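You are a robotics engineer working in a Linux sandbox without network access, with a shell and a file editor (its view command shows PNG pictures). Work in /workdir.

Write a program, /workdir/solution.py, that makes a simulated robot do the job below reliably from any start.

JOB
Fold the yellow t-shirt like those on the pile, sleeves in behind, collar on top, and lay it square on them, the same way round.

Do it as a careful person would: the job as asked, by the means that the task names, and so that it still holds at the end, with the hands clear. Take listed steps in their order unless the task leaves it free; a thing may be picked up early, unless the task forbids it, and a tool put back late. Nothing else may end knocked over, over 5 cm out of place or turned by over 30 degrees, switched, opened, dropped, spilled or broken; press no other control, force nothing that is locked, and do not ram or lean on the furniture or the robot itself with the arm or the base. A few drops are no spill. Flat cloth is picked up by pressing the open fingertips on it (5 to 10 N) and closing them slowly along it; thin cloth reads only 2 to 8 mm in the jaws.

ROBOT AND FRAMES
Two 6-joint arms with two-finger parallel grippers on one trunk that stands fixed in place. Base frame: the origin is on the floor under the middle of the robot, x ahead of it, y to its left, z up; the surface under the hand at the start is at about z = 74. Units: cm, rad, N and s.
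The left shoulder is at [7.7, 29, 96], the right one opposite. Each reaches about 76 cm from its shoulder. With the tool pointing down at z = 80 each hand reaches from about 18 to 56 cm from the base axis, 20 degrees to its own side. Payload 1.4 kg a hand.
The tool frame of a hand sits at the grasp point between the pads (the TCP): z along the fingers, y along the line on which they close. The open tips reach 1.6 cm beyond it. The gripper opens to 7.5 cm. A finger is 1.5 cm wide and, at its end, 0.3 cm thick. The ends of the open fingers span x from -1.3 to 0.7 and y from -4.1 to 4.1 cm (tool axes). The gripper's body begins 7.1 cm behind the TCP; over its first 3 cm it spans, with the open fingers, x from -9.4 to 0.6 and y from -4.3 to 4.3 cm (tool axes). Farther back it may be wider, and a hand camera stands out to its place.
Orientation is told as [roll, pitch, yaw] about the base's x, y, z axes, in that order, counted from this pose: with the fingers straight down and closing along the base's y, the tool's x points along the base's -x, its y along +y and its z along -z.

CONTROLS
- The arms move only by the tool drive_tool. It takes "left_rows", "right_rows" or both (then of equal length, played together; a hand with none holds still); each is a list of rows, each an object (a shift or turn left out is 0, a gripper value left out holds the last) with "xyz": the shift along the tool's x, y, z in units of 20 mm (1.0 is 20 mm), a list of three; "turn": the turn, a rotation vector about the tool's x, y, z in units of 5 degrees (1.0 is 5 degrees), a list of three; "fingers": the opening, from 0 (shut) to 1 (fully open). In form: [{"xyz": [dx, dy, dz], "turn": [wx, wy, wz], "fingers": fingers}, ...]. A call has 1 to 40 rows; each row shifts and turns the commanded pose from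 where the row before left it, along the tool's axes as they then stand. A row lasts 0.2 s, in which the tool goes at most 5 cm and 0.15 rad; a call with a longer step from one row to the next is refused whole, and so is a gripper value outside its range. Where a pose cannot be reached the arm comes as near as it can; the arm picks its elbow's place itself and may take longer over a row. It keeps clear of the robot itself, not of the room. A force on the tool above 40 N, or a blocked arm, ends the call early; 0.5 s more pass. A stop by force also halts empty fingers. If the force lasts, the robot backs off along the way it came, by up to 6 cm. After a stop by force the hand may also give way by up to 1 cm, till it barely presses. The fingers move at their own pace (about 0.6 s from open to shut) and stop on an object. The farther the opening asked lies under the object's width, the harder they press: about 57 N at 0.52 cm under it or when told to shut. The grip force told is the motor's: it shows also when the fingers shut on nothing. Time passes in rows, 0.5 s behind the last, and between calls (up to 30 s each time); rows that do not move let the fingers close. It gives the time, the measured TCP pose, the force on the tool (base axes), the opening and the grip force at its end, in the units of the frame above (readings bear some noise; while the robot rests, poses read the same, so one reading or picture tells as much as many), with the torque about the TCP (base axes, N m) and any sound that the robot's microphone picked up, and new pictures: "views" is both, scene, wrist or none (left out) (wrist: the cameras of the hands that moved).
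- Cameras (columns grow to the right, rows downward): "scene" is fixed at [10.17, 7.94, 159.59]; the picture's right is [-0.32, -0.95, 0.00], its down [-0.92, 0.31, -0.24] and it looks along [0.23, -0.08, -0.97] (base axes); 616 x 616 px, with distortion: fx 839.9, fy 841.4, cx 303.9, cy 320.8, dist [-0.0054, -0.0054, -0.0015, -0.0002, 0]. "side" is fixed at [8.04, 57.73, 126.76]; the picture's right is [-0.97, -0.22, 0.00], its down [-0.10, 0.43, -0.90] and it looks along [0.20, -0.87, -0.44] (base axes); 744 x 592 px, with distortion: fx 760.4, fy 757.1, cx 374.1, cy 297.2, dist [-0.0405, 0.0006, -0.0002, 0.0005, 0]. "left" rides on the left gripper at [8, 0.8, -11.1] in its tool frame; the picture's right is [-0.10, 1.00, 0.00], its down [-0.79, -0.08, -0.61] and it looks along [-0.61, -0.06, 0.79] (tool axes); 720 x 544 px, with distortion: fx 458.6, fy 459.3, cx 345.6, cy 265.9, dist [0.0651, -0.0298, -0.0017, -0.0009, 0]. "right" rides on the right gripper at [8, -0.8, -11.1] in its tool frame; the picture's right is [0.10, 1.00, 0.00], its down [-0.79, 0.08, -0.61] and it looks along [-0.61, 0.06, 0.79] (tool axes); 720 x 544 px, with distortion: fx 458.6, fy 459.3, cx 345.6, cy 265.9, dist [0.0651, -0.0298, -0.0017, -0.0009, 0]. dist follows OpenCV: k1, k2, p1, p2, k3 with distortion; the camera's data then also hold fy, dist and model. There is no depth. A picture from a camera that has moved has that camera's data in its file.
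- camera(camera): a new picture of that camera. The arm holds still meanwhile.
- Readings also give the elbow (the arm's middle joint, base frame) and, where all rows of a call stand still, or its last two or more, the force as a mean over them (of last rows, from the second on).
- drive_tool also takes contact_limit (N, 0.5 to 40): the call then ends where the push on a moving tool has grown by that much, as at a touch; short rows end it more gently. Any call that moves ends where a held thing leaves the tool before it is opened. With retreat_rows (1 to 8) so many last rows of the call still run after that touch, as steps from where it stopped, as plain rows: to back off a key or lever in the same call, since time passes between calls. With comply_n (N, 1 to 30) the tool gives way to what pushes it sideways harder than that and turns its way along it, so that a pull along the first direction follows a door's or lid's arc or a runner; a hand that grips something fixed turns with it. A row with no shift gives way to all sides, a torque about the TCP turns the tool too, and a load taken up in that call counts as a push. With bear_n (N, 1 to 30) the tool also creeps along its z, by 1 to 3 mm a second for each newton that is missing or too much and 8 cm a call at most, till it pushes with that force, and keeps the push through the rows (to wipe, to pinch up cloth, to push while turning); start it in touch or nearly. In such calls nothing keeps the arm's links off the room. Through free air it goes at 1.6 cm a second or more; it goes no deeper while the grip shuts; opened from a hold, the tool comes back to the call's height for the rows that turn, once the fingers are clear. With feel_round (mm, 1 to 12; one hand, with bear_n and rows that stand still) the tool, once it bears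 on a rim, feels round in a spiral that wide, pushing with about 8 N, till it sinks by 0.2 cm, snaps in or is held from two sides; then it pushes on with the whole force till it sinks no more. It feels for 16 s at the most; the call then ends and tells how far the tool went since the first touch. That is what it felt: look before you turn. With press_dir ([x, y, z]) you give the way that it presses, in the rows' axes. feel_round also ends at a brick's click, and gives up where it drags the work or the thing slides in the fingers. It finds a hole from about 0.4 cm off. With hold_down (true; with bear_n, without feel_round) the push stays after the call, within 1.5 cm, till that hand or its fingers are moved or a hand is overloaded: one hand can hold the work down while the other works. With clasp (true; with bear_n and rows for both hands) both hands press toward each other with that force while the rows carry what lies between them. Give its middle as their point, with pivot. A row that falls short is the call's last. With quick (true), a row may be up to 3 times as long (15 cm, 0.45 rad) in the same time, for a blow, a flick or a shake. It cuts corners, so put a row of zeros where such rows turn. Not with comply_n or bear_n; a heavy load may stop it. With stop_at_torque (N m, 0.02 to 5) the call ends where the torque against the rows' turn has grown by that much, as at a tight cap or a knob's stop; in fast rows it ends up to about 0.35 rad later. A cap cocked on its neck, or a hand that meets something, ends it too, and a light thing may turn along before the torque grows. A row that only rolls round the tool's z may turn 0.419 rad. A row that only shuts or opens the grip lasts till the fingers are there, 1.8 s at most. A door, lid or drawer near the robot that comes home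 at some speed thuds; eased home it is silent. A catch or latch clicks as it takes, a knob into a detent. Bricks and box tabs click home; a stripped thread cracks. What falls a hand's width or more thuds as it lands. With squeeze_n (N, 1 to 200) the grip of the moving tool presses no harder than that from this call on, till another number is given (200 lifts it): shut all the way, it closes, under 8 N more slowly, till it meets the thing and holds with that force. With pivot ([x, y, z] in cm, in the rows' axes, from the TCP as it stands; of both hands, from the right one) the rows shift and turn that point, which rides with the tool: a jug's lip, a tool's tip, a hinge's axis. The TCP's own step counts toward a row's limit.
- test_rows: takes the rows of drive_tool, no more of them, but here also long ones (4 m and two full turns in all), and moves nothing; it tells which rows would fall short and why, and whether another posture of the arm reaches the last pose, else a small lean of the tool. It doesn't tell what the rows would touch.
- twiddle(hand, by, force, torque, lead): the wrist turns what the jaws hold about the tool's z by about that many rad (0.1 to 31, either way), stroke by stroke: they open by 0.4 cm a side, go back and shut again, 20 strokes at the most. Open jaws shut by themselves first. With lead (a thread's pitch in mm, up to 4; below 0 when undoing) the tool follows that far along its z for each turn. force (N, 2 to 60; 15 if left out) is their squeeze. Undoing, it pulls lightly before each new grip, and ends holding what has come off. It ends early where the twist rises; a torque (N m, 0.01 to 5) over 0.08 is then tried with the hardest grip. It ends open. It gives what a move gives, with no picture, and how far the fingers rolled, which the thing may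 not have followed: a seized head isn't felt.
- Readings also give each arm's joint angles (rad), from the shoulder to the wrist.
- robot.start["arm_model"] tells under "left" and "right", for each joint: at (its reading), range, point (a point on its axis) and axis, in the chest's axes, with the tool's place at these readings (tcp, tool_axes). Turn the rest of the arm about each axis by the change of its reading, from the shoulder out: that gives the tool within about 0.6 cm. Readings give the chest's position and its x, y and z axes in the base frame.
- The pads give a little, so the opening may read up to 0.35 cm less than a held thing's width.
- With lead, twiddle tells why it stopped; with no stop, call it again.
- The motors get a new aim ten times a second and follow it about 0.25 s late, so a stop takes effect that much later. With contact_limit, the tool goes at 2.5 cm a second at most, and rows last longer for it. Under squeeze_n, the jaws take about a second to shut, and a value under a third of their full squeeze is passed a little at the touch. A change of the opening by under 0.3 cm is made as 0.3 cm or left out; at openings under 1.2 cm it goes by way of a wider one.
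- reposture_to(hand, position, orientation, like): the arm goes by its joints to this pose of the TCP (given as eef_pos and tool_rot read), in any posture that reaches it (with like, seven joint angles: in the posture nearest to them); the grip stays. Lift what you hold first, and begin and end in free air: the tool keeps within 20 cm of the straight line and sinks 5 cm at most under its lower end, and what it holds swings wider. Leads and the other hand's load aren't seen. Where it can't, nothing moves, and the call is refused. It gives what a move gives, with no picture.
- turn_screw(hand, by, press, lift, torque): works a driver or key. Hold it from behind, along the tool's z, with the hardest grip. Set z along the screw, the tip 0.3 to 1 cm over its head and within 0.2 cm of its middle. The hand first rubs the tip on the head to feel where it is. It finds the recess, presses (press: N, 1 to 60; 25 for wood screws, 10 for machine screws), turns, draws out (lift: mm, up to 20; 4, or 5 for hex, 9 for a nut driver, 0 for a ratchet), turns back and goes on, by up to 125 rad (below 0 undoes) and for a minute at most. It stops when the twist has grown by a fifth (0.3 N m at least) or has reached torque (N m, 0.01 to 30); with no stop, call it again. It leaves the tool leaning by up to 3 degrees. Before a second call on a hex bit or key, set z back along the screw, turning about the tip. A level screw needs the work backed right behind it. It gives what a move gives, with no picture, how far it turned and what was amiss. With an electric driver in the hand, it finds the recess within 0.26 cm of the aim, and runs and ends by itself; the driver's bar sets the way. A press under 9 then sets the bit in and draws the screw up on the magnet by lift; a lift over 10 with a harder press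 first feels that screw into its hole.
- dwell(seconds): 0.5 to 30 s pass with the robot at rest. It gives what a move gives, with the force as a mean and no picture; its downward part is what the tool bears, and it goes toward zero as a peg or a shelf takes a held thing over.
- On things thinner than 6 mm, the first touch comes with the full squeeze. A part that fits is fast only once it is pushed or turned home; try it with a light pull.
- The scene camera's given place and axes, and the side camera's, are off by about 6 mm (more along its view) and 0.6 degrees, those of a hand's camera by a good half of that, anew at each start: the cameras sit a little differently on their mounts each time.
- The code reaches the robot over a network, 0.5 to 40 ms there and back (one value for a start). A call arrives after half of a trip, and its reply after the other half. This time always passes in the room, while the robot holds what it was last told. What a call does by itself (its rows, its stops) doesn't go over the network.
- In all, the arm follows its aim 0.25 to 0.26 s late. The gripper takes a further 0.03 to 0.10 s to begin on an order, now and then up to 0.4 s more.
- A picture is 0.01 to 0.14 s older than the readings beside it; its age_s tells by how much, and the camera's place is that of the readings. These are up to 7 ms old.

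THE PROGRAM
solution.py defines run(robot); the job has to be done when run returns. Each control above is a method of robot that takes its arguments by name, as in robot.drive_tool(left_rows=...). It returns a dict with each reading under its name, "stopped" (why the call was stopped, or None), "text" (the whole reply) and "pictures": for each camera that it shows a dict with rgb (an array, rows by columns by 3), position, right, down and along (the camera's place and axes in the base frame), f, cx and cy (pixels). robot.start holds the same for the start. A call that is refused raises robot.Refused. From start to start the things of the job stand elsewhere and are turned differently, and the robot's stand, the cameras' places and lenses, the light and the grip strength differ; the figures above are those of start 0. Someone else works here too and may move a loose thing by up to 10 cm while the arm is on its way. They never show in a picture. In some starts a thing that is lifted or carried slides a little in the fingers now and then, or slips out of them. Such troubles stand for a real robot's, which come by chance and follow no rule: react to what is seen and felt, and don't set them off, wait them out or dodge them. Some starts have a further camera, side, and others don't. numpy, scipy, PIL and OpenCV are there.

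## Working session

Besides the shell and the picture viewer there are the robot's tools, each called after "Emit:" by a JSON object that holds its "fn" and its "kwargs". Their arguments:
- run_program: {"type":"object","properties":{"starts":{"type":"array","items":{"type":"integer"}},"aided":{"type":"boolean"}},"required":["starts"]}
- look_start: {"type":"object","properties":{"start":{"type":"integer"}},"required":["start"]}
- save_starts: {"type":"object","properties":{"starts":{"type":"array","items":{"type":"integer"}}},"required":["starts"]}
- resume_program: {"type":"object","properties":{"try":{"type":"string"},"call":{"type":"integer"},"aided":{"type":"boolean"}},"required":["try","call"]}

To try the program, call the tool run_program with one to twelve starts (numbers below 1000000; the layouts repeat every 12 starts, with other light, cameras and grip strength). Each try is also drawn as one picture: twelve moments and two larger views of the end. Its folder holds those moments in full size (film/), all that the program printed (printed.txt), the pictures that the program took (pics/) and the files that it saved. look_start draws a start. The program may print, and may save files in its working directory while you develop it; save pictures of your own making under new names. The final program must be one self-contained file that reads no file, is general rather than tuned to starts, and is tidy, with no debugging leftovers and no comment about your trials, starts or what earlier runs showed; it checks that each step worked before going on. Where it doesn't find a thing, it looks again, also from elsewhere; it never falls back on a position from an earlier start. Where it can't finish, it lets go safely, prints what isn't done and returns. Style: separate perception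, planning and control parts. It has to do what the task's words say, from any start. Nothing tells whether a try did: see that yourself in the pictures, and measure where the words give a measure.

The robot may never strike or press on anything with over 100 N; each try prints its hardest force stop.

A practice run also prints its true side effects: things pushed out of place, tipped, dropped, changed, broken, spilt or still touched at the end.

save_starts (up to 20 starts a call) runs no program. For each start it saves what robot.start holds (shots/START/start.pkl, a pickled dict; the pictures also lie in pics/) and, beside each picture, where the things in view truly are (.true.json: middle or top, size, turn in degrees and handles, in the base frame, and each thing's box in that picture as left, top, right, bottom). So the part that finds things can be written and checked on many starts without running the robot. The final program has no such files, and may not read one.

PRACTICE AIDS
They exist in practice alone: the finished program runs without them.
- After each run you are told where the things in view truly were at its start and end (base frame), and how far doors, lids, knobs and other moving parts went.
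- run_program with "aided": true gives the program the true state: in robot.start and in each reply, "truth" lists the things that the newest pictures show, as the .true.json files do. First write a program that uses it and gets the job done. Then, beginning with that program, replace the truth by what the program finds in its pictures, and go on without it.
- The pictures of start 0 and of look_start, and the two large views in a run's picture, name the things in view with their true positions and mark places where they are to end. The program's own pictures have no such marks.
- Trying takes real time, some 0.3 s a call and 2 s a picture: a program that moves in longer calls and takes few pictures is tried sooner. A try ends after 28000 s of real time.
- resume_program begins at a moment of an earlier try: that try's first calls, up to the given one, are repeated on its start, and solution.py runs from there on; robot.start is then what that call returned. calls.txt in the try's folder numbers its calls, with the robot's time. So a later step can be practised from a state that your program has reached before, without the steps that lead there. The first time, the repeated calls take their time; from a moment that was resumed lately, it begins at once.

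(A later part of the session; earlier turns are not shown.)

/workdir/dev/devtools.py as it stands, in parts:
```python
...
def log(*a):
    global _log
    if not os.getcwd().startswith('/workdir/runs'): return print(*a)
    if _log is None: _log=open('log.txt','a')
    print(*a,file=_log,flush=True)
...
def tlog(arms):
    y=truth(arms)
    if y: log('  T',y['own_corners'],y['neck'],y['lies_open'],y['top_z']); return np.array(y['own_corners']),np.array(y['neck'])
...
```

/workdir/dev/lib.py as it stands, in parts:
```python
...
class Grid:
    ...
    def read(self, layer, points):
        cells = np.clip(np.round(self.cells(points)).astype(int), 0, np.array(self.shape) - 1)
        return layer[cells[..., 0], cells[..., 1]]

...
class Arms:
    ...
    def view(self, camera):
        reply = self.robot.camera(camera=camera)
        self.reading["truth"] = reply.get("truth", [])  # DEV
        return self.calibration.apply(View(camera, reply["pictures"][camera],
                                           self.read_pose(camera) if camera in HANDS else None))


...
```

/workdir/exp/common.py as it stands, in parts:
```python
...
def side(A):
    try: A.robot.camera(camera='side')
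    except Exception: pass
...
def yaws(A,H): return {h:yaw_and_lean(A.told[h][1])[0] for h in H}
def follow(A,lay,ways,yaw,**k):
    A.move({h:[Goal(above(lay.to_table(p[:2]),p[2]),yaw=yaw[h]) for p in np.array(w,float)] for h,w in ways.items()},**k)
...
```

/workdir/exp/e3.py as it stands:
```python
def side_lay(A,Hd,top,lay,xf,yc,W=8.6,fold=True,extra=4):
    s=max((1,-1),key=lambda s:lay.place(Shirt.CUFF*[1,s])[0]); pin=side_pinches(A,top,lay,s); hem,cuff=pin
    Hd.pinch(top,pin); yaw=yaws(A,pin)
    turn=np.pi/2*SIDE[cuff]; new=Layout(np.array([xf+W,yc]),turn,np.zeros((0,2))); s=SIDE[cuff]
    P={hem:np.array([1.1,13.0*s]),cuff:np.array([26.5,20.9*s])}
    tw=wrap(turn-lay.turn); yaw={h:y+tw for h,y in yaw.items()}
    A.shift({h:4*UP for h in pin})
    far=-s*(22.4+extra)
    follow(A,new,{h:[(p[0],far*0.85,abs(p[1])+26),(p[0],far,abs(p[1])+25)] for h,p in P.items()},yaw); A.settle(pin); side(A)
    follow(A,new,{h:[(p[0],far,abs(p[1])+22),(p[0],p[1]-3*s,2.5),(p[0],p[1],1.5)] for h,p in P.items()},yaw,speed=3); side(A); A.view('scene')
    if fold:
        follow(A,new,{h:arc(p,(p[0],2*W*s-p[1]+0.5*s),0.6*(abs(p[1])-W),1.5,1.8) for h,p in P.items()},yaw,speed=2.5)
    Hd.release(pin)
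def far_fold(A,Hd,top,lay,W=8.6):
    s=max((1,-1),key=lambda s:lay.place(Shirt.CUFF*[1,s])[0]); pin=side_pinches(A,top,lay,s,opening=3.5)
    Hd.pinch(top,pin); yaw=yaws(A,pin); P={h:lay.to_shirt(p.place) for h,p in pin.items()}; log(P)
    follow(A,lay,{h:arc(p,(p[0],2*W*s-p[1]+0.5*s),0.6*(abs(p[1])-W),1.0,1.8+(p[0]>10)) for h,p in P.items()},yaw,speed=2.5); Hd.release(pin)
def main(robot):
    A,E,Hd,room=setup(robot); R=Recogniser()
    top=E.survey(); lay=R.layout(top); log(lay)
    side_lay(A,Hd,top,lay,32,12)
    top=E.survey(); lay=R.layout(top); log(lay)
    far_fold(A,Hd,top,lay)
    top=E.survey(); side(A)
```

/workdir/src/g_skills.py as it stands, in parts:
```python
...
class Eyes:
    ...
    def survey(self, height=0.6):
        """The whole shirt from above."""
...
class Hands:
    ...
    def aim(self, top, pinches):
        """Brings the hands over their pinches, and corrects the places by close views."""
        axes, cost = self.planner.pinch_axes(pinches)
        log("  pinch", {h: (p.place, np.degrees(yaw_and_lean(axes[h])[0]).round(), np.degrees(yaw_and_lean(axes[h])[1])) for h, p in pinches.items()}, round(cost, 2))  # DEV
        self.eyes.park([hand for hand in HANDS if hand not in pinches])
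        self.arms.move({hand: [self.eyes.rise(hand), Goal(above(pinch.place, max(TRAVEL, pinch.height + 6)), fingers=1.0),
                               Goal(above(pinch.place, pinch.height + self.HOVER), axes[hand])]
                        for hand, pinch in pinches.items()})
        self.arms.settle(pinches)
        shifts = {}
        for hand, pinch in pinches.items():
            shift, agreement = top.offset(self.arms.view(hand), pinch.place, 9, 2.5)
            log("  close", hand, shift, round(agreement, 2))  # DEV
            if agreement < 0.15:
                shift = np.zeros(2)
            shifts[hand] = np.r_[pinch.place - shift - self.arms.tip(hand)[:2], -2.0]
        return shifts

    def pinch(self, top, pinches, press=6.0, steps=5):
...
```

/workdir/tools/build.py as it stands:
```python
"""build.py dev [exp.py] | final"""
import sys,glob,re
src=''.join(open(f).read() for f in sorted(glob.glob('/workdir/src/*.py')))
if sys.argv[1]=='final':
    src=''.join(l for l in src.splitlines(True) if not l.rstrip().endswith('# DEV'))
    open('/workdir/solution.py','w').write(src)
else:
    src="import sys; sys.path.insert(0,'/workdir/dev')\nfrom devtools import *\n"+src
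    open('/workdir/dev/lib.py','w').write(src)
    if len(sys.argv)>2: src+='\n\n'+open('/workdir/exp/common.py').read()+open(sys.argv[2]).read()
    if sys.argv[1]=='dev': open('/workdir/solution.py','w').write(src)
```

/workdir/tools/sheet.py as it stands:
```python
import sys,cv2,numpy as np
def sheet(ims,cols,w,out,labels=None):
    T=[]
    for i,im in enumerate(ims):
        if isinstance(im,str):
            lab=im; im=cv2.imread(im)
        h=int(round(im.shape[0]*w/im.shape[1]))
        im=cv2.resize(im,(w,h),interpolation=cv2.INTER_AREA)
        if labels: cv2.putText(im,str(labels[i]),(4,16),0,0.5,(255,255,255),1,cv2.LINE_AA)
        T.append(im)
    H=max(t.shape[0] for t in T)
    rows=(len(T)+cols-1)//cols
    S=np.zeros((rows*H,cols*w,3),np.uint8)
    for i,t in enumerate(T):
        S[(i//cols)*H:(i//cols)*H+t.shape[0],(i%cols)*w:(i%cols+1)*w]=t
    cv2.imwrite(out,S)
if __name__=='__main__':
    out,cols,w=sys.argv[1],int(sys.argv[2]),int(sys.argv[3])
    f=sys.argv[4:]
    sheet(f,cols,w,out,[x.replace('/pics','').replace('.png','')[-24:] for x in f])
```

```bash
cd /workdir; d=$(ls -d runs/* | tail -1); echo $d; cut -c1-200 $d/log.txt; ls $d/pics; W=450 S=60 python3 tools/tops.py $(basename $d | cut -c1-3)
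```

```text
runs/020_start2
resumed /workdir/runs/019_start2/cmd.jsonl
  T [[46.9, 31.2, 74.2], [21.9, 27.5, 75.2], [25.0, -1.1, 75.1], [57.7, 5.0, 74.4]] [37.3, -6.6, 74.2] 0.9 77.2
Traceback (most recent call last):
  File "solution.py", line 1091, in run
    try: main(robot)
         ~~~~^^^^^^^
  File "solution.py", line 1142, in main
    top=E.survey(); lay=R.layout(top); log(lay)
  File "solution.py", line 996, in survey
    dump(self.arms, top)  # DEV
    ~~~~^^^^^^^^^^^^^^^^
  File "/workdir/dev/devtools.py", line 31, in dump
    log('  SURVEY',N[0],'area',round(top.grid.area(cl)),'calls',sum(1 for _ in open('cmd.jsonl')))
                                                                               ~~~~^^^^^^^^^^^^^
FileNotFoundError: [Errno 2] No such file or directory: 'cmd.jsonl'

150_scene.json
150_scene.png
151_scene.json
151_scene.png
```

View /workdir/v/a.jpg

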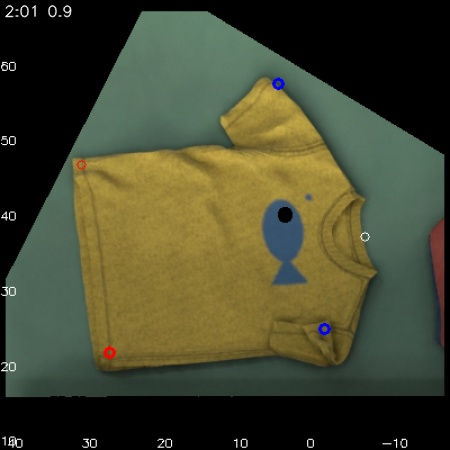

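```bash
cd /workdir; sed -i "s/,'calls',sum(1 for _ in open('cmd.jsonl')))/,'t',arms.reading['time_s'])/" dev/devtools.py
cat > tools/show.sh <<'E'
#!/bin/bash
# show the last run's log (short) and surveys
cd /workdir; d=$(ls -d runs/* | tail -1); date; echo $d; grep -v "${G:-^  close\|^  fill\|^  T }" $d/log.txt | cut -c1-${N:-190} | tail -${L:-60}; W=${W:-450} S=${S:-60} python3 tools/tops.py $(basename $d | cut -c1-3)
E
chmod +x tools/show.sh
```

```text
(no output)
```

Emit:
{"fn": "resume_program", "kwargs": {"try": "019_start2", "call": 120, "aided": true}}

```text
start 2: the program ran to its end; ended at 315 s after 33 calls; force stops 0; side effects: none; picture: runs/021_start2/film.png
truly, at the start (base frame, cm): yellow t-shirt middle [36.7, 1.5, 76.2], its own corners (two of the hem, then the upper outer ends) [[32.2, -4.2, 75.7], [31.8, -1.0, 74.1], [37.6, -1.3, 74.1], [29.4, 10.5, 74.1]], the middle of its top edge [39.8, 3.7, 74.4], 23% lying open; folded red t-shirt middle [31.5, -24.2, 79.1], turned -86.0 degrees; folded white t-shirt middle [31.4, -24.6, 77.0], turned -85.0 degrees; folded blue t-shirt middle [32.0, -24.2, 75.0], turned -88.0 degrees
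truly, at the end (base frame, cm): yellow t-shirt middle [37.6, 10.8, 75.2], its own corners (two of the hem, then the upper outer ends) [[40.0, 30.7, 74.8], [42.8, 29.0, 75.9], [32.7, 5.7, 76.4], [37.5, 4.2, 76.8]], the middle of its top edge [34.9, -6.5, 74.2], 35% lying open; folded red t-shirt middle [31.5, -24.2, 79.1], turned -86.0 degrees; folded white t-shirt middle [31.4, -24.6, 77.0], turned -85.0 degrees; folded blue t-shirt middle [32.0, -24.2, 75.0], turned -88.0 degrees; twine spool middle [35.8, -79.5, 77.7], turned -90.0 degrees; clothes basket middle [63.8, -46.5, 78.2], turned -90.0 degrees
```

```bash
cd /workdir; tools/show.sh
```

```text
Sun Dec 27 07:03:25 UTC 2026
runs/021_start2
resumed /workdir/runs/019_start2/cmd.jsonl
  SURVEY 1 area 1131 t 242.7
Layout(middle=array([35.4, 11.8]), turn=4.813192517731773, folds=array([[ 4.7, 14.8]]), misfit=0.34140602097013684)
  pinch {'left': (array([46.7, 31.2]), -38.0, array([0., 0.])), 'right': (array([57.1,  6.8]), 76.0, array([10.3, 40.7]))} 0.67
t=249.6 (7s) l:[46.3 31.2 78.4] e[-0.3 -0. -0.4] 1.1d F[-4. 0. -0.] w7.5 r:[56.9 6.5 78.6] e[-0.1 -0.3 -0.2] 1.2d F[-3. -2. 1.] w7.5  
t=250.3 (0s) l:[46.3 31.2 78.4] e[-0.3 -0. -0.4] 1.0d F[-3. 0. 1.] w7.5 r:[56.6 6.7 78.6] e[-0.5 -0. -0.2] 0.5d F[0. 0. 1.] w7.5  
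t=251.8 (4s) l:[45.9 31.5 76.6] e[-0.2 -0.1 -0.2] 0.9d F[-0. 0. 1.] w4.0 r:[54.2 8.4 76.4] e[-0.7 0. -0.3] 1.9d F[1. 0. 1.] w4.0  
t=256.9 (17s) l:[45.6 31.4 74.5] e[-0.5 -0.3 0. ] 1.5d F[ 3. -2. 8.] w0.31  
t=261.3 (19s) r:[54.7 9. 75.1] e[-0.1 0.7 0. ] 2.7d F[-2. -1. 6.] w0.22  
t=262.2 (4s) l:[46.3 31.5 77.8] e[ 0.2 -0.2 -0.7] 1.0d F[ 0. -1. -2.] w0.31 r:[54.5 8.6 77.5] e[-0.1 0.1 -0.7] 2.0d F[ 0. -0. -1.] w0.22  
t=266.3 (17s) l:[ 67.2 29.9 111.9] e[ 0.2 0. -0.1] 2.0d F[-0. -1. 0.] w0.28 r:[ 67.3  4.3 118.8] e[ 0.2 -0.1 -0.7] 2.0d F[-4. -3. -1.] w0.22  
t=267.0 (3s) l:[ 67.2 29.9 111.8] e[ 0.2 -0. -0.2] 1.9d F[2. 0. 2.] w0.28 r:[ 67.3  4.3 118.8] e[ 0.2 -0.1 -0.6] 1.9d F[-3. -1. -2.] w0.22  
  violation 0.17
t=273.7 (26s) l:[27.4 29.8 75.2] e[-0.2 -0.1 -0.3] 0.9d F[ 2. -2. -1.] w0.28 r:[20.2 4.6 76. ] e[0.5 0.1 0.5] 1.8d F[ 1. -0. 5.] w0.22  
t=278.6 (22s) l:[35.7 29.8 75.6] e[-0.2 -0.1 -0.2] 1.1d F[-2. -1. -0.] w0.28 r:[43.6 4.4 75.9] e[-0.2 -0.1 0.1] 1.0d F[-4. -2. 1.] w0.22  
t=279.5 (4s) l:[35.9 29.7 75.5] e[-0. -0.2 -0.3] 1.0d F[-1. 0. 2.] w2.48 r:[43.9 4.5 75.8] e[ 0.1 -0.  0. ] 0.6d F[1. 2. 1.] w2.51  
t=280.9 (4s) l:[36.1 29.7 80.3] e[ 0.2 -0.2 -0.5] 1.2d F[-0. -0. -1.] w2.48 r:[44.2 4.7 80.3] e[ 0.4 0.2 -0.5] 0.8d F[ 0. 1. -2.] w2.51  
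t=285.2 (3s) l:[28.3 44.2 99.4] e[ 0.3 0.2 -0.6] 0.8d F[-1. -1. -1.] w7.5 r:[ 28.5 -44.2 99.6] e[ 0.5 -0.2 -0.4] 0.7d F[-1. 2. -1.] w7.5  
  SURVEY 2 area 750 t 285.2
Layout(middle=array([34.5, 11.1]), turn=4.599947030708839, folds=array([[4.8, 4.1]]), misfit=0.38862653861185853)
  pinch {'left': (array([48.5, 27.8]), -53.0, array([0., 0.])), 'right': (array([54.3,  1.9]), 63.0, array([10.7, 21.5]))} 0.31
  violation 0.14
t=291.8 (7s) l:[48.4 27.8 78.7] e[-0.1 -0. -0.1] 1.1d F[-1. 0. 2.] w7.5 r:[54.5 1.5 78.2] e[ 0.3 -0.3 -0.6] 1.1d F[ 4. 2. -2.] w7.5  
t=292.5 (0s) l:[48.5 27.8 78.7] e[-0.1 -0. -0.1] 1.0d F[0. 1. 0.] w7.5 r:[54.5 1.5 78.6] e[ 0.2 -0.3 -0.2] 0.9d F[ 4. 2. -0.] w7.5  
t=294.0 (5s) l:[47.4 28.2 76.6] e[-0.3 -0.1 -0.2] 1.3d F[ 2. 0. -1.] w3.5 r:[52.8 2.6 77.1] e[ 0.3 -0.1 0.4] 0.5d F[-3. -2. 2.] w3.5  
t=299.1 (17s) l:[47.4 28.1 74.4] e[-0.3 -0.1 0. ] 1.4d F[-4. 1. 5.] w0.31  
t=304.3 (19s) r:[52.9 3. 74.9] e[0.4 0.3 0. ] 1.2d F[-2. -1. 7.] w0.25  
{'left': array([ 0.9, 12. ]), 'right': array([26. , 20.6])}
t=308.3 (17s) l:[42.1 28.4 75.3] e[-0.2 -0.1 -0.5] 1.3d F[ 2. -2. -1.] w0.31 r:[31.  4.4 76.4] e[ 0.2 -0.1 -0.4] 0.9d F[0. 0. 1.] w0.25  
t=309.2 (4s) l:[42.2 28.3 75.3] e[-0. -0.2 -0.5] 0.9d F[-1. 0. -1.] w2.51 r:[31.  4.6 76.2] e[ 0.1 0.1 -0.6] 0.8d F[-2. -2. 1.] w2.45  
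t=310.6 (5s) l:[42.6 28.3 80. ] e[ 0.3 -0.2 -0.6] 0.9d F[-0. -0. -0.] w2.51 r:[31.1 4.7 80.8] e[ 0.2 0.1 -0.6] 0.9d F[ 0. 0. -2.] w2.45  
t=314.5 (4s) l:[28.5 44.2 99.3] e[ 0.4 0.1 -0.6] 1.1d F[-0. 0. -2.] w7.5 r:[ 28.5 -44.3 99.4] e[ 0.4 -0.2 -0.5] 0.8d F[-1. 1. -1.] w7.44  
  SURVEY 3 area 424 t 314.5
```

View /workdir/v/a.jpg

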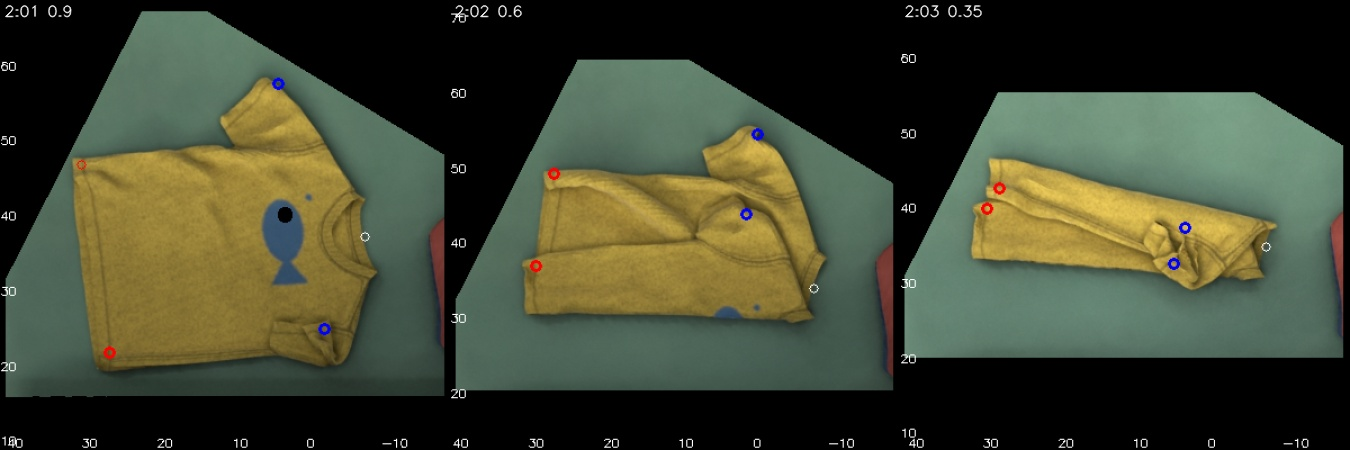

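```bash
cd /workdir; ls runs/021_start2/pics/*.png runs/021_start2/film | tr '\n' ' '; python3 tools/sheet.py v/a.jpg 4 460 runs/021_start2/pics/*.png
```

```text
runs/021_start2/pics/151_scene.png runs/021_start2/pics/152_scene.png runs/021_start2/pics/155_left.png runs/021_start2/pics/156_right.png runs/021_start2/pics/164_side.png runs/021_start2/pics/167_side.png runs/021_start2/pics/168_scene.png runs/021_start2/pics/173_scene.png runs/021_start2/pics/176_left.png runs/021_start2/pics/177_right.png runs/021_start2/pics/186_scene.png runs/021_start2/pics/187_side.png  runs/021_start2/film: 00_243s.png 01_243s.png 02_243s.png 03_243s.png 04_257s.png 05_274s.png 06_274s.png 07_285s.png 08_304s.png 09_304s.png 10_314s.png 11_315s.png 
```

View /workdir/v/a.jpg

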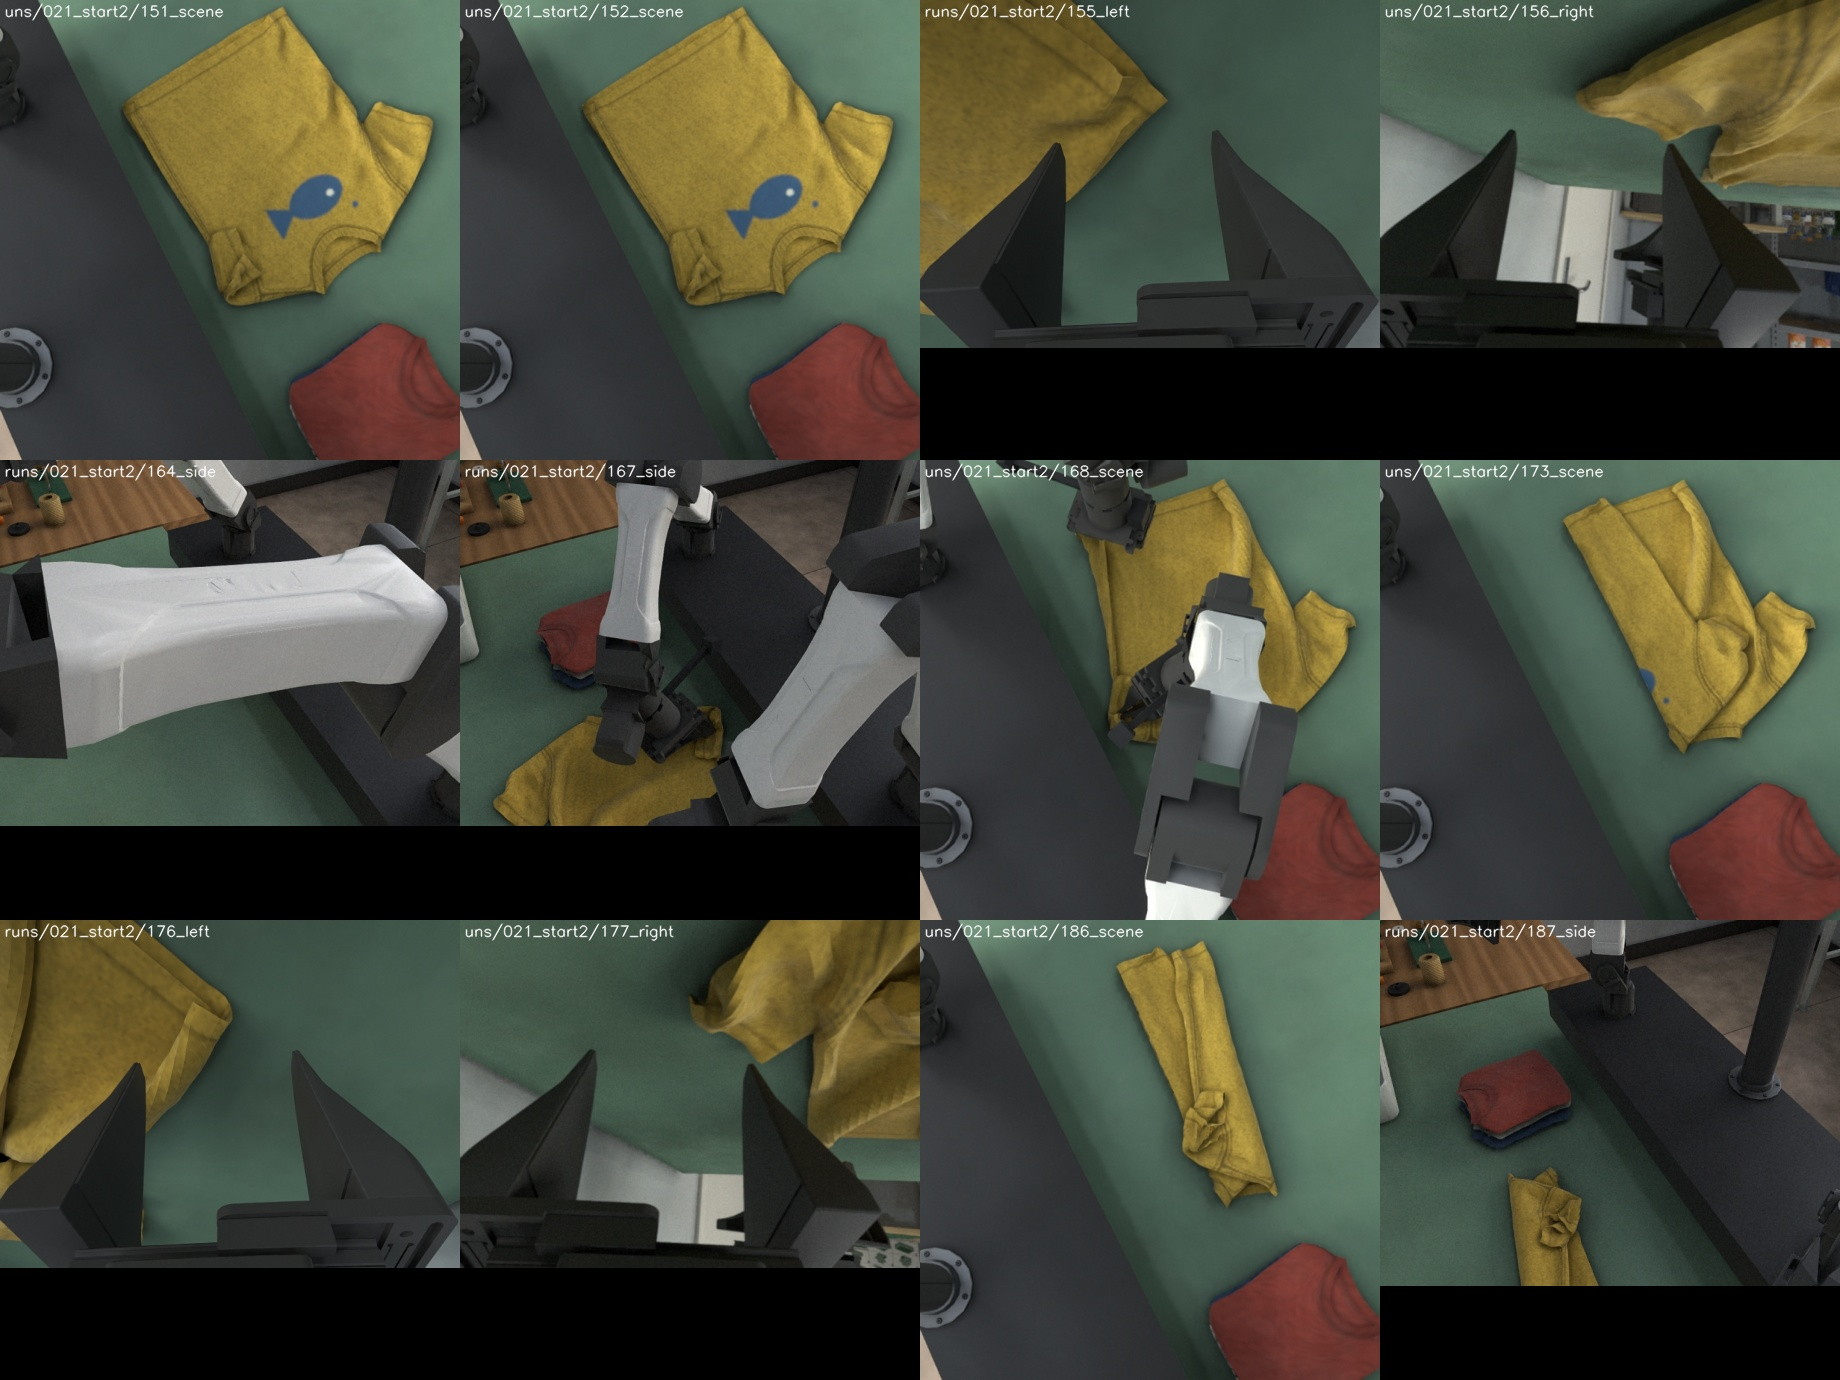

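View /workdir/runs/021_start2/film.png

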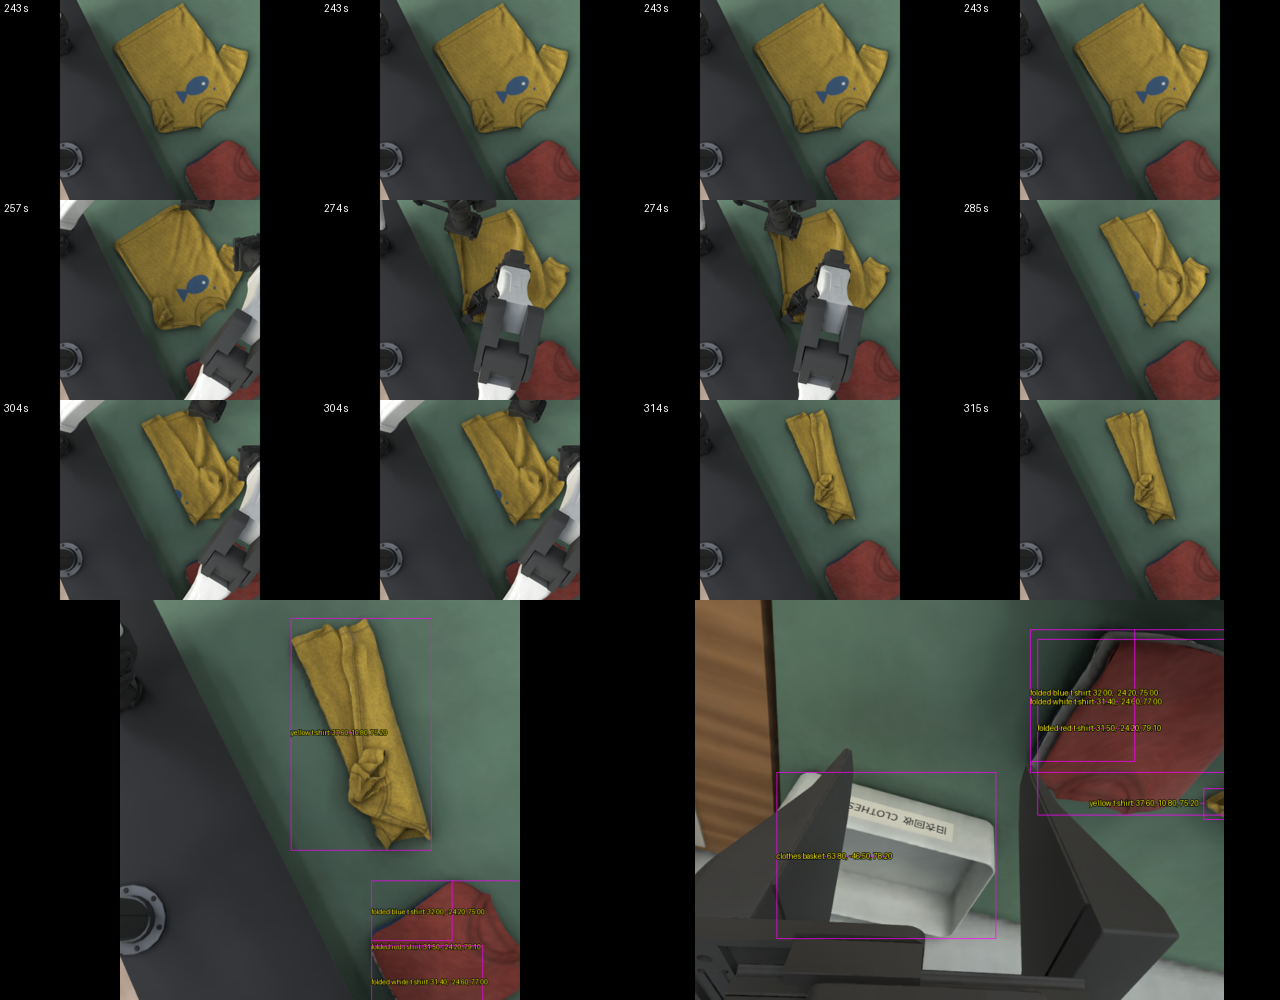

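```bash
cd /workdir; grep "close\|  T " runs/021_start2/log.txt; cat >> exp/common.py <<'E'
def steps(A,lay,ways,yaw,**k):
    for i in range(len(next(iter(ways.values())))):
        follow(A,lay,{h:w[i:i+1] for h,w in ways.items()},yaw,**k); A.view('scene'); tlog(A)
E
python3 - <<'E'
p='/workdir/src/g_skills.py'; s=open(p).read()
s=s.replace('''            if agreement < 0.15:
                shift = np.zeros(2)
''','''            shift = np.zeros(2)
''')
open(p,'w').write(s)
s=open('/workdir/exp/e3.py').read()
s=s.replace("Hd.pinch(top,pin); yaw=yaws(A,pin)\n","Hd.pinch(top,pin); yaw=yaws(A,pin); A.view('scene'); tlog(A)\n")
s=s.replace("""    follow(A,new,{h:[(p[0],far,abs(p[1])+22),(p[0],p[1]-3*s,2.5),(p[0],p[1],1.5)] for h,p in P.items()},yaw,speed=3); side(A); A.view('scene')
""","""    A.view('scene'); tlog(A)
    steps(A,new,{h:np.linspace((p[0],far,abs(p[1])+22),(p[0],p[1],1.5),7) for h,p in P.items()},yaw,speed=3); side(A)
""").replace("side_lay(A,Hd,top,lay,32,12)","side_lay(A,Hd,top,lay,33,12,fold=False)").replace("    far_fold(A,Hd,top,lay)\n    top=E.survey(); side(A)\n","    far_fold(A,Hd,top,lay)\n    top=E.survey()\n")
s=s.replace("log(P)\n    follow(","log(P); A.view('scene'); tlog(A)\n    steps(")
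open('/workdir/exp/e3.py','w').write(s)
E
python3 tools/build.py dev exp/e3.py
```

```text
  T [[46.9, 31.2, 74.2], [21.9, 27.5, 75.2], [25.0, -1.1, 75.1], [57.7, 5.0, 74.4]] [37.3, -6.6, 74.2] 0.9 77.2
  close left [ 0.9 -0.4] 0.7
  close right [ 2.4 -1.5] 0.17
  T [[37.0, 30.2, 74.9], [49.3, 27.8, 74.7], [54.6, 0.6, 75.4], [43.9, 2.2, 74.5]] [34.0, -6.8, 74.2] 0.6 77.1
  close left [ 0.9 -0.4] 0.62
  close right [ 1.5 -0.6] 0.47
  T [[40.0, 30.7, 74.8], [42.8, 29.0, 75.9], [32.7, 5.7, 76.4], [37.5, 4.2, 76.8]] [34.9, -6.5, 74.2] 0.35 78.1
```

Emit:
{"fn": "resume_program", "kwargs": {"try": "019_start2", "call": 120, "aided": true}}

```text
start 2: the program ran to its end; ended at 334 s after 69 calls; force stops 0; side effects: none; picture: runs/022_start2/film.png
truly, at the start (base frame, cm): yellow t-shirt middle [36.7, 1.5, 76.2], its own corners (two of the hem, then the upper outer ends) [[32.2, -4.2, 75.7], [31.8, -1.0, 74.1], [37.6, -1.3, 74.1], [29.4, 10.5, 74.1]], the middle of its top edge [39.8, 3.7, 74.4], 23% lying open; folded red t-shirt middle [31.5, -24.2, 79.1], turned -86.0 degrees; folded white t-shirt middle [31.4, -24.6, 77.0], turned -85.0 degrees; folded blue t-shirt middle [32.0, -24.2, 75.0], turned -88.0 degrees
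truly, at the end (base frame, cm): yellow t-shirt middle [41.4, 12.4, 74.8], its own corners (two of the hem, then the upper outer ends) [[29.1, 32.1, 74.5], [47.0, 30.3, 75.4], [61.6, 3.8, 75.1], [23.7, 4.9, 74.9]], the middle of its top edge [42.2, -1.9, 74.2], 77% lying open; folded red t-shirt middle [31.5, -24.2, 79.1], turned -86.0 degrees; folded white t-shirt middle [31.4, -24.6, 77.0], turned -85.0 degrees; folded blue t-shirt middle [32.0, -24.2, 75.0], turned -88.0 degrees; twine spool middle [35.8, -79.5, 77.7], turned -90.0 degrees
```

```bash
cd /workdir; G=xxx L=90 tools/show.sh | sed 's/ F\[[^]]*\]//g'; cp v/a.jpg v/b.jpg; python3 tools/sheet.py v/a.jpg 6 310 runs/022_start2/pics/*scene.png
```

```text
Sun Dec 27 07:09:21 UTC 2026
runs/022_start2
resumed /workdir/runs/019_start2/cmd.jsonl
  T [[46.9, 31.2, 74.2], [21.9, 27.5, 75.2], [25.0, -1.1, 75.1], [57.7, 5.0, 74.4]] [37.3, -6.6, 74.2] 0.9 77.2
  SURVEY 1 area 1131 t 242.7
Layout(middle=array([35.4, 11.8]), turn=4.813192517731773, folds=array([[ 4.7, 14.8]]), misfit=0.34140602097013684)
  pinch {'left': (array([46.7, 31.2]), -38.0, array([0., 0.])), 'right': (array([57.1,  6.8]), 76.0, array([10.3, 40.7]))} 0.67
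t=249.3 (7s) l:[46.3 31.1 78.4] e[-0.3 -0. -0.4] 0.9d w7.5 r:[56.7 6.5 78.6] e[-0.4 -0.2 -0.2] 0.5d w7.5  
t=250.1 (0s) l:[46.3 31.1 78.4] e[-0.3 -0.1 -0.4] 0.8d w7.5 r:[56.5 6.7 78.4] e[-0.5 -0.1 -0.4] 0.5d w7.5  
  close left [ 0.9 -0.4] 0.7
  close right [ 2.2 -1.5] 0.17
t=251.4 (4s) l:[46.7 31.2 76.5] e[-0.3 -0.1 -0.3] 0.9d w4.0 r:[56.6 6.7 76.2] e[-0.6 -0.1 -0.4] 1.6d w4.0  
t=255.7 (15s) l:[46.5 30.9 74.4] e[-0.5 -0.3 0. ] 1.5d w0.19  
t=260.4 (20s) r:[57.  7.7 75.1] e[-0.2 0.8 0. ] 2.7d w0.15  
  T [[45.9, 30.4, 74.7], [22.5, 27.5, 75.2], [26.4, -0.9, 75.2], [58.2, 5.0, 74.1]] [38.8, -6.3, 74.2] 0.9 77.1
t=261.4 (6s) l:[47.2 31. 77.7] e[ 0.2 -0.2 -0.7] 1.2d w0.19 r:[57.  7.2 77.7] e[-0.1 0.2 -0.7] 1.8d w0.15  
t=265.2 (21s) l:[ 68.2 30. 111.9] e[ 0.2 0.1 -0.1] 1.8d w0.19 r:[ 68.2  4.4 118.5] e[ 0.1 -0. -0.7] 2.0d w0.15  
t=265.9 (4s) l:[ 68.1 30.1 112. ] e[ 0.1 0.2 -0. ] 1.8d w0.19 r:[ 68.3  4.4 118.8] e[ 0.2 -0. -0.4] 1.4d w0.15  
  T [[68.1, 29.1, 110.0], [68.1, 27.9, 84.5], [66.7, 3.9, 77.5], [68.9, 2.8, 119.0]] [62.3, -0.9, 97.7] 0.14 119.8
t=266.9 (7s) l:[ 67.6 30.1 107.5] e[-0.2 0.1 -0.7] 2.0d w0.19 r:[ 68.4  4.5 114.9] e[ 0.2 0. -0.7] 2.0d w0.15  
  T [[67.5, 29.1, 105.5], [68.5, 27.4, 79.8], [65.4, 2.9, 74.9], [69.4, 2.7, 115.1]] [62.8, -1.1, 93.7] 0.15 115.9
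t=268.3 (6s) l:[ 61.2 30.1 102.9] e[-0.2 0.2 -0.5] 1.5d w0.19 r:[ 60.7  4.4 111.1] e[ 0.3 -0.1 0.6] 2.0d w0.15  
  T [[61.0, 29.5, 101.2], [59.2, 26.5, 75.6], [64.7, 2.9, 74.4], [62.0, 2.8, 111.3]] [55.6, -0.4, 90.1] 0.15 112.0
t=269.8 (7s) l:[54.9 30. 97.6] e[ 0.1 0.1 -0.2] 0.6d w0.19 r:[ 52.3  4.2 102.8] e[ 0.1 -0.3 -0.3] 1.2d w0.15  
  T [[54.5, 29.7, 96.2], [63.7, 28.4, 74.2], [63.8, 3.2, 74.5], [53.8, 2.9, 102.9]] [49.6, 0.7, 81.7] 0.3 103.7
t=271.3 (6s) l:[48.4 30.2 92. ] e[ 0.1 0.3 -0.2] 0.6d w0.19 r:[44.4 4.3 95.7] e[ 0.1 -0.2 -0.5] 1.4d w0.15  
  T [[47.8, 30.1, 90.9], [63.7, 28.5, 74.2], [63.8, 3.2, 74.5], [46.0, 3.6, 95.8]] [47.9, 0.2, 76.1] 0.48 96.3
t=272.8 (7s) l:[42. 30.2 86.5] e[ 0.3 0.3 -0.1] 0.3d w0.19 r:[36.8 4.4 89.1] e[ 0.3 -0.1 -0.2] 1.1d w0.15  
  T [[41.4, 30.4, 85.7], [62.7, 29.2, 74.2], [64.0, 3.1, 74.1], [38.2, 4.3, 89.1]] [48.0, 0.1, 74.3] 0.63 89.3
t=274.2 (7s) l:[35.3 30.1 80.8] e[ 0.1 0.2 -0.3] 0.9d w0.19 r:[28.9 4.5 82.3] e[ 0.3 -0. -0.1] 1.1d w0.15  
  T [[34.6, 30.5, 80.1], [59.2, 30.4, 74.2], [63.9, 3.1, 74.1], [30.0, 4.9, 81.8]] [45.9, 0.4, 74.2] 0.75 82.4
t=277.3 (18s) l:[30.1 30.2 75.5] e[ 0.7 0.1 -0. ] 2.0d w0.19 r:[23.2 5.7 75.5] e[2.5 1.2 0. ] 6.9d w0.15  
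  T [[29.6, 30.9, 75.5], [56.0, 30.2, 74.2], [61.9, 2.5, 74.4], [23.5, 5.8, 74.1]] [42.2, -0.8, 74.2] 0.81 78.0
t=278.3 (10s) l:[29.6 30.1 75.4] e[ 0.2 0.1 -0.1] 0.8d w2.51 r:[21.8 6. 75.9] e[0.4 0.6 0.2] 2.0d w2.45  
t=279.6 (9s) l:[29.7 30.1 80.3] e[ 0.3 0. -0.2] 1.3d w2.51 r:[21.4 5.1 80.2] e[-0. -0.3 -0.5] 0.5d w2.48  
t=284.1 (6s) l:[28. 44.2 99.7] e[-0.  0.2 -0.3] 0.9d w7.5 r:[ 28.1 -44.1 100.4] e[ 0.1 -0.1 0.4] 1.5d w7.47  
t=287.1 (3s) l:[49.3 30.9 90.8] e[0.4 0.3 0.1] 1.7d w7.5  
t=287.8 (0s) l:[49. 30.8 90.9] e[0.1 0.2 0.1] 0.7d w7.5  
  fill [53.9 30.7] [ 0.9 -0.6] 0.8
t=291.2 (3s) l:[45.7 -4.7 94.5] e[-0.3 -0.  0.3] 2.0d w7.5  
t=292.0 (1s) l:[45.9 -4.6 94.4] e[-0.2 0.1 0.3] 0.6d w7.5  
  fill [60.2  1.6] [-0.4 -1.5] 0.64
  T [[29.1, 31.6, 74.4], [55.2, 29.6, 74.2], [60.7, 1.9, 74.5], [22.4, 4.6, 75.0]] [41.1, -1.4, 74.2] 0.84 77.9
  SURVEY 2 area 1050 t 292.0
Layout(middle=array([41.1, 12.5]), turn=4.659883013282669, folds=array([[-0. , 13.6]]), misfit=0.7112639975951569)
  pinch {'left': (array([55. , 29.5]), -51.0, array([0., 0.])), 'right': (array([60.7,  3.7]), 62.0, array([19.9, 37. ]))} 0.74
t=298.8 (6s) l:[55.1 29.6 79. ] e[0. 0.1 0.2] 1.4d w7.5 r:[61.  3.2 78.7] e[ 0.3 -0.5 -0.1] 1.4d w7.47  
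t=299.5 (0s) l:[54.9 29.7 78.9] e[-0.1 0.1 0.1] 1.1d w7.5 r:[60.9 3.3 78.9] e[ 0.2 -0.4 0.1] 1.0d w7.47  
  close left [ 0.8 -0.4] 0.8
  close right [-1.2  0.6] 0.02
t=300.8 (4s) l:[54.9 29.6 77.1] e[-0.2 0.1 0.3] 0.9d w3.5 r:[60.2 3.5 76.8] e[-0.3 -0.6 0. ] 1.2d w3.47  
t=305.8 (15s) l:[54.7 29.5 74.5] e[-0.4 0.1 0. ] 0.9d w0.25  
t=310.8 (18s) r:[60.9 4.3 75. ] e[0.4 0.2 0. ] 2.3d w0.0  
{'left': array([ 1.3, 13. ]), 'right': array([26.8, 20. ])}
  T [[29.6, 32.1, 74.5], [54.3, 29.2, 74.4], [62.5, 2.9, 74.1], [23.7, 4.9, 74.9]] [42.2, -1.9, 74.3] 0.85 77.3
t=311.8 (5s) l:[54.2 29.6 75.7] e[-0.3 0. -0.6] 1.3d w0.25 r:[59.  3.7 77.1] e[-0.1 -0.1 -0.7] 0.7d w0.0  
  T [[29.6, 32.1, 74.5], [53.9, 29.1, 75.3], [62.0, 1.9, 74.5], [23.7, 4.9, 74.9]] [42.2, -2.0, 74.2] 0.85 77.3
t=313.0 (5s) l:[52.8 29.7 76.7] e[-0.1 0. -0.7] 0.7d w0.25 r:[54.9 3.7 80.6] e[-0.2 -0.2 -0.6] 1.2d w0.0  
  T [[29.6, 32.1, 74.5], [52.4, 29.4, 76.2], [62.0, 1.9, 74.5], [23.7, 4.9, 74.9]] [42.2, -1.9, 74.2] 0.84 78.0
t=314.2 (5s) l:[50.7 29.8 77.4] e[-0.2 0. -0.6] 0.9d w0.25 r:[49.1 3.9 82. ] e[-0.3 -0.3 -0.6] 1.8d w0.0  
  T [[29.5, 32.1, 74.5], [50.2, 29.6, 77.0], [62.1, 2.0, 74.6], [23.7, 4.9, 74.9]] [42.2, -1.9, 74.2] 0.81 78.8
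t=315.4 (5s) l:[48.7 29.9 77.3] e[-0.1 0.1 -0.6] 0.5d w0.25 r:[43.6 4.1 81.7] e[-0.3 -0.4 -0.5] 1.8d w0.0  
  T [[29.3, 32.1, 74.5], [48.2, 29.8, 76.9], [62.0, 2.6, 75.0], [23.7, 4.9, 74.9]] [42.2, -1.9, 74.2] 0.79 78.7
t=316.4 (4s) l:[47. 30. 76.5] e[-0.2 0. -0.6] 0.7d w0.25 r:[39.4 4.3 79.6] e[-0.4 -0.4 -0.4] 2.0d w0.0  
  T [[29.1, 32.1, 74.5], [46.6, 30.0, 76.2], [61.7, 3.5, 75.1], [23.7, 4.9, 74.9]] [42.2, -1.9, 74.2] 0.77 78.0
t=317.4 (5s) l:[46.7 30. 75.4] e[ 0.  0. -0.4] 0.6d w0.25 r:[38.2 4.4 76.8] e[-0.2 -0.4 0. ] 1.8d w0.0  
  T [[29.1, 32.1, 74.5], [46.3, 30.0, 75.1], [61.6, 3.8, 75.1], [23.7, 4.9, 74.9]] [42.2, -1.9, 74.2] 0.76 77.5
t=318.3 (5s) l:[46.7 30. 75.4] e[ 0.1 0. -0.4] 0.3d w2.54 r:[38.3 4.7 76.9] e[ 0. -0.2 0.1] 0.9d w2.51  
t=319.7 (4s) l:[47. 30. 80.1] e[ 0.3 -0. -0.6] 1.0d w2.54 r:[38.7 5.1 81.7] e[ 0.3 0.2 -0.1] 0.3d w2.51  
t=324.6 (3s) l:[28. 44.1 99.2] e[-0.  0.1 -0.7] 0.7d w7.5 r:[ 28.3 -44. 100.5] e[ 0.3 -0.  0.5] 1.3d w7.5  
t=328.1 (3s) l:[47.5 10.7 94.5] e[-0.5 0.5 -0.2] 1.0d w7.5  
t=328.8 (0s) l:[48. 10.4 94.6] e[-0.  0.2 -0.1] 0.4d w7.5  
  fill [61.4  3.8] [-0.1 -0.8] 0.55
t=333.0 (4s) l:[43.4 20.1 95. ] e[ 0.2 -0.3 -0.3] 1.0d w7.5  
t=333.7 (0s) l:[43.4 20.1 95. ] e[ 0.2 -0.3 -0.4] 0.6d w7.5  
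  fill [48.9 33.1] [ 1.1 -0.9] 0.76
  T [[29.1, 32.1, 74.5], [47.0, 30.3, 75.4], [61.6, 3.8, 75.1], [23.7, 4.9, 74.9]] [42.2, -1.9, 74.2] 0.77 77.5
  SURVEY 3 area 954 t 333.7
```

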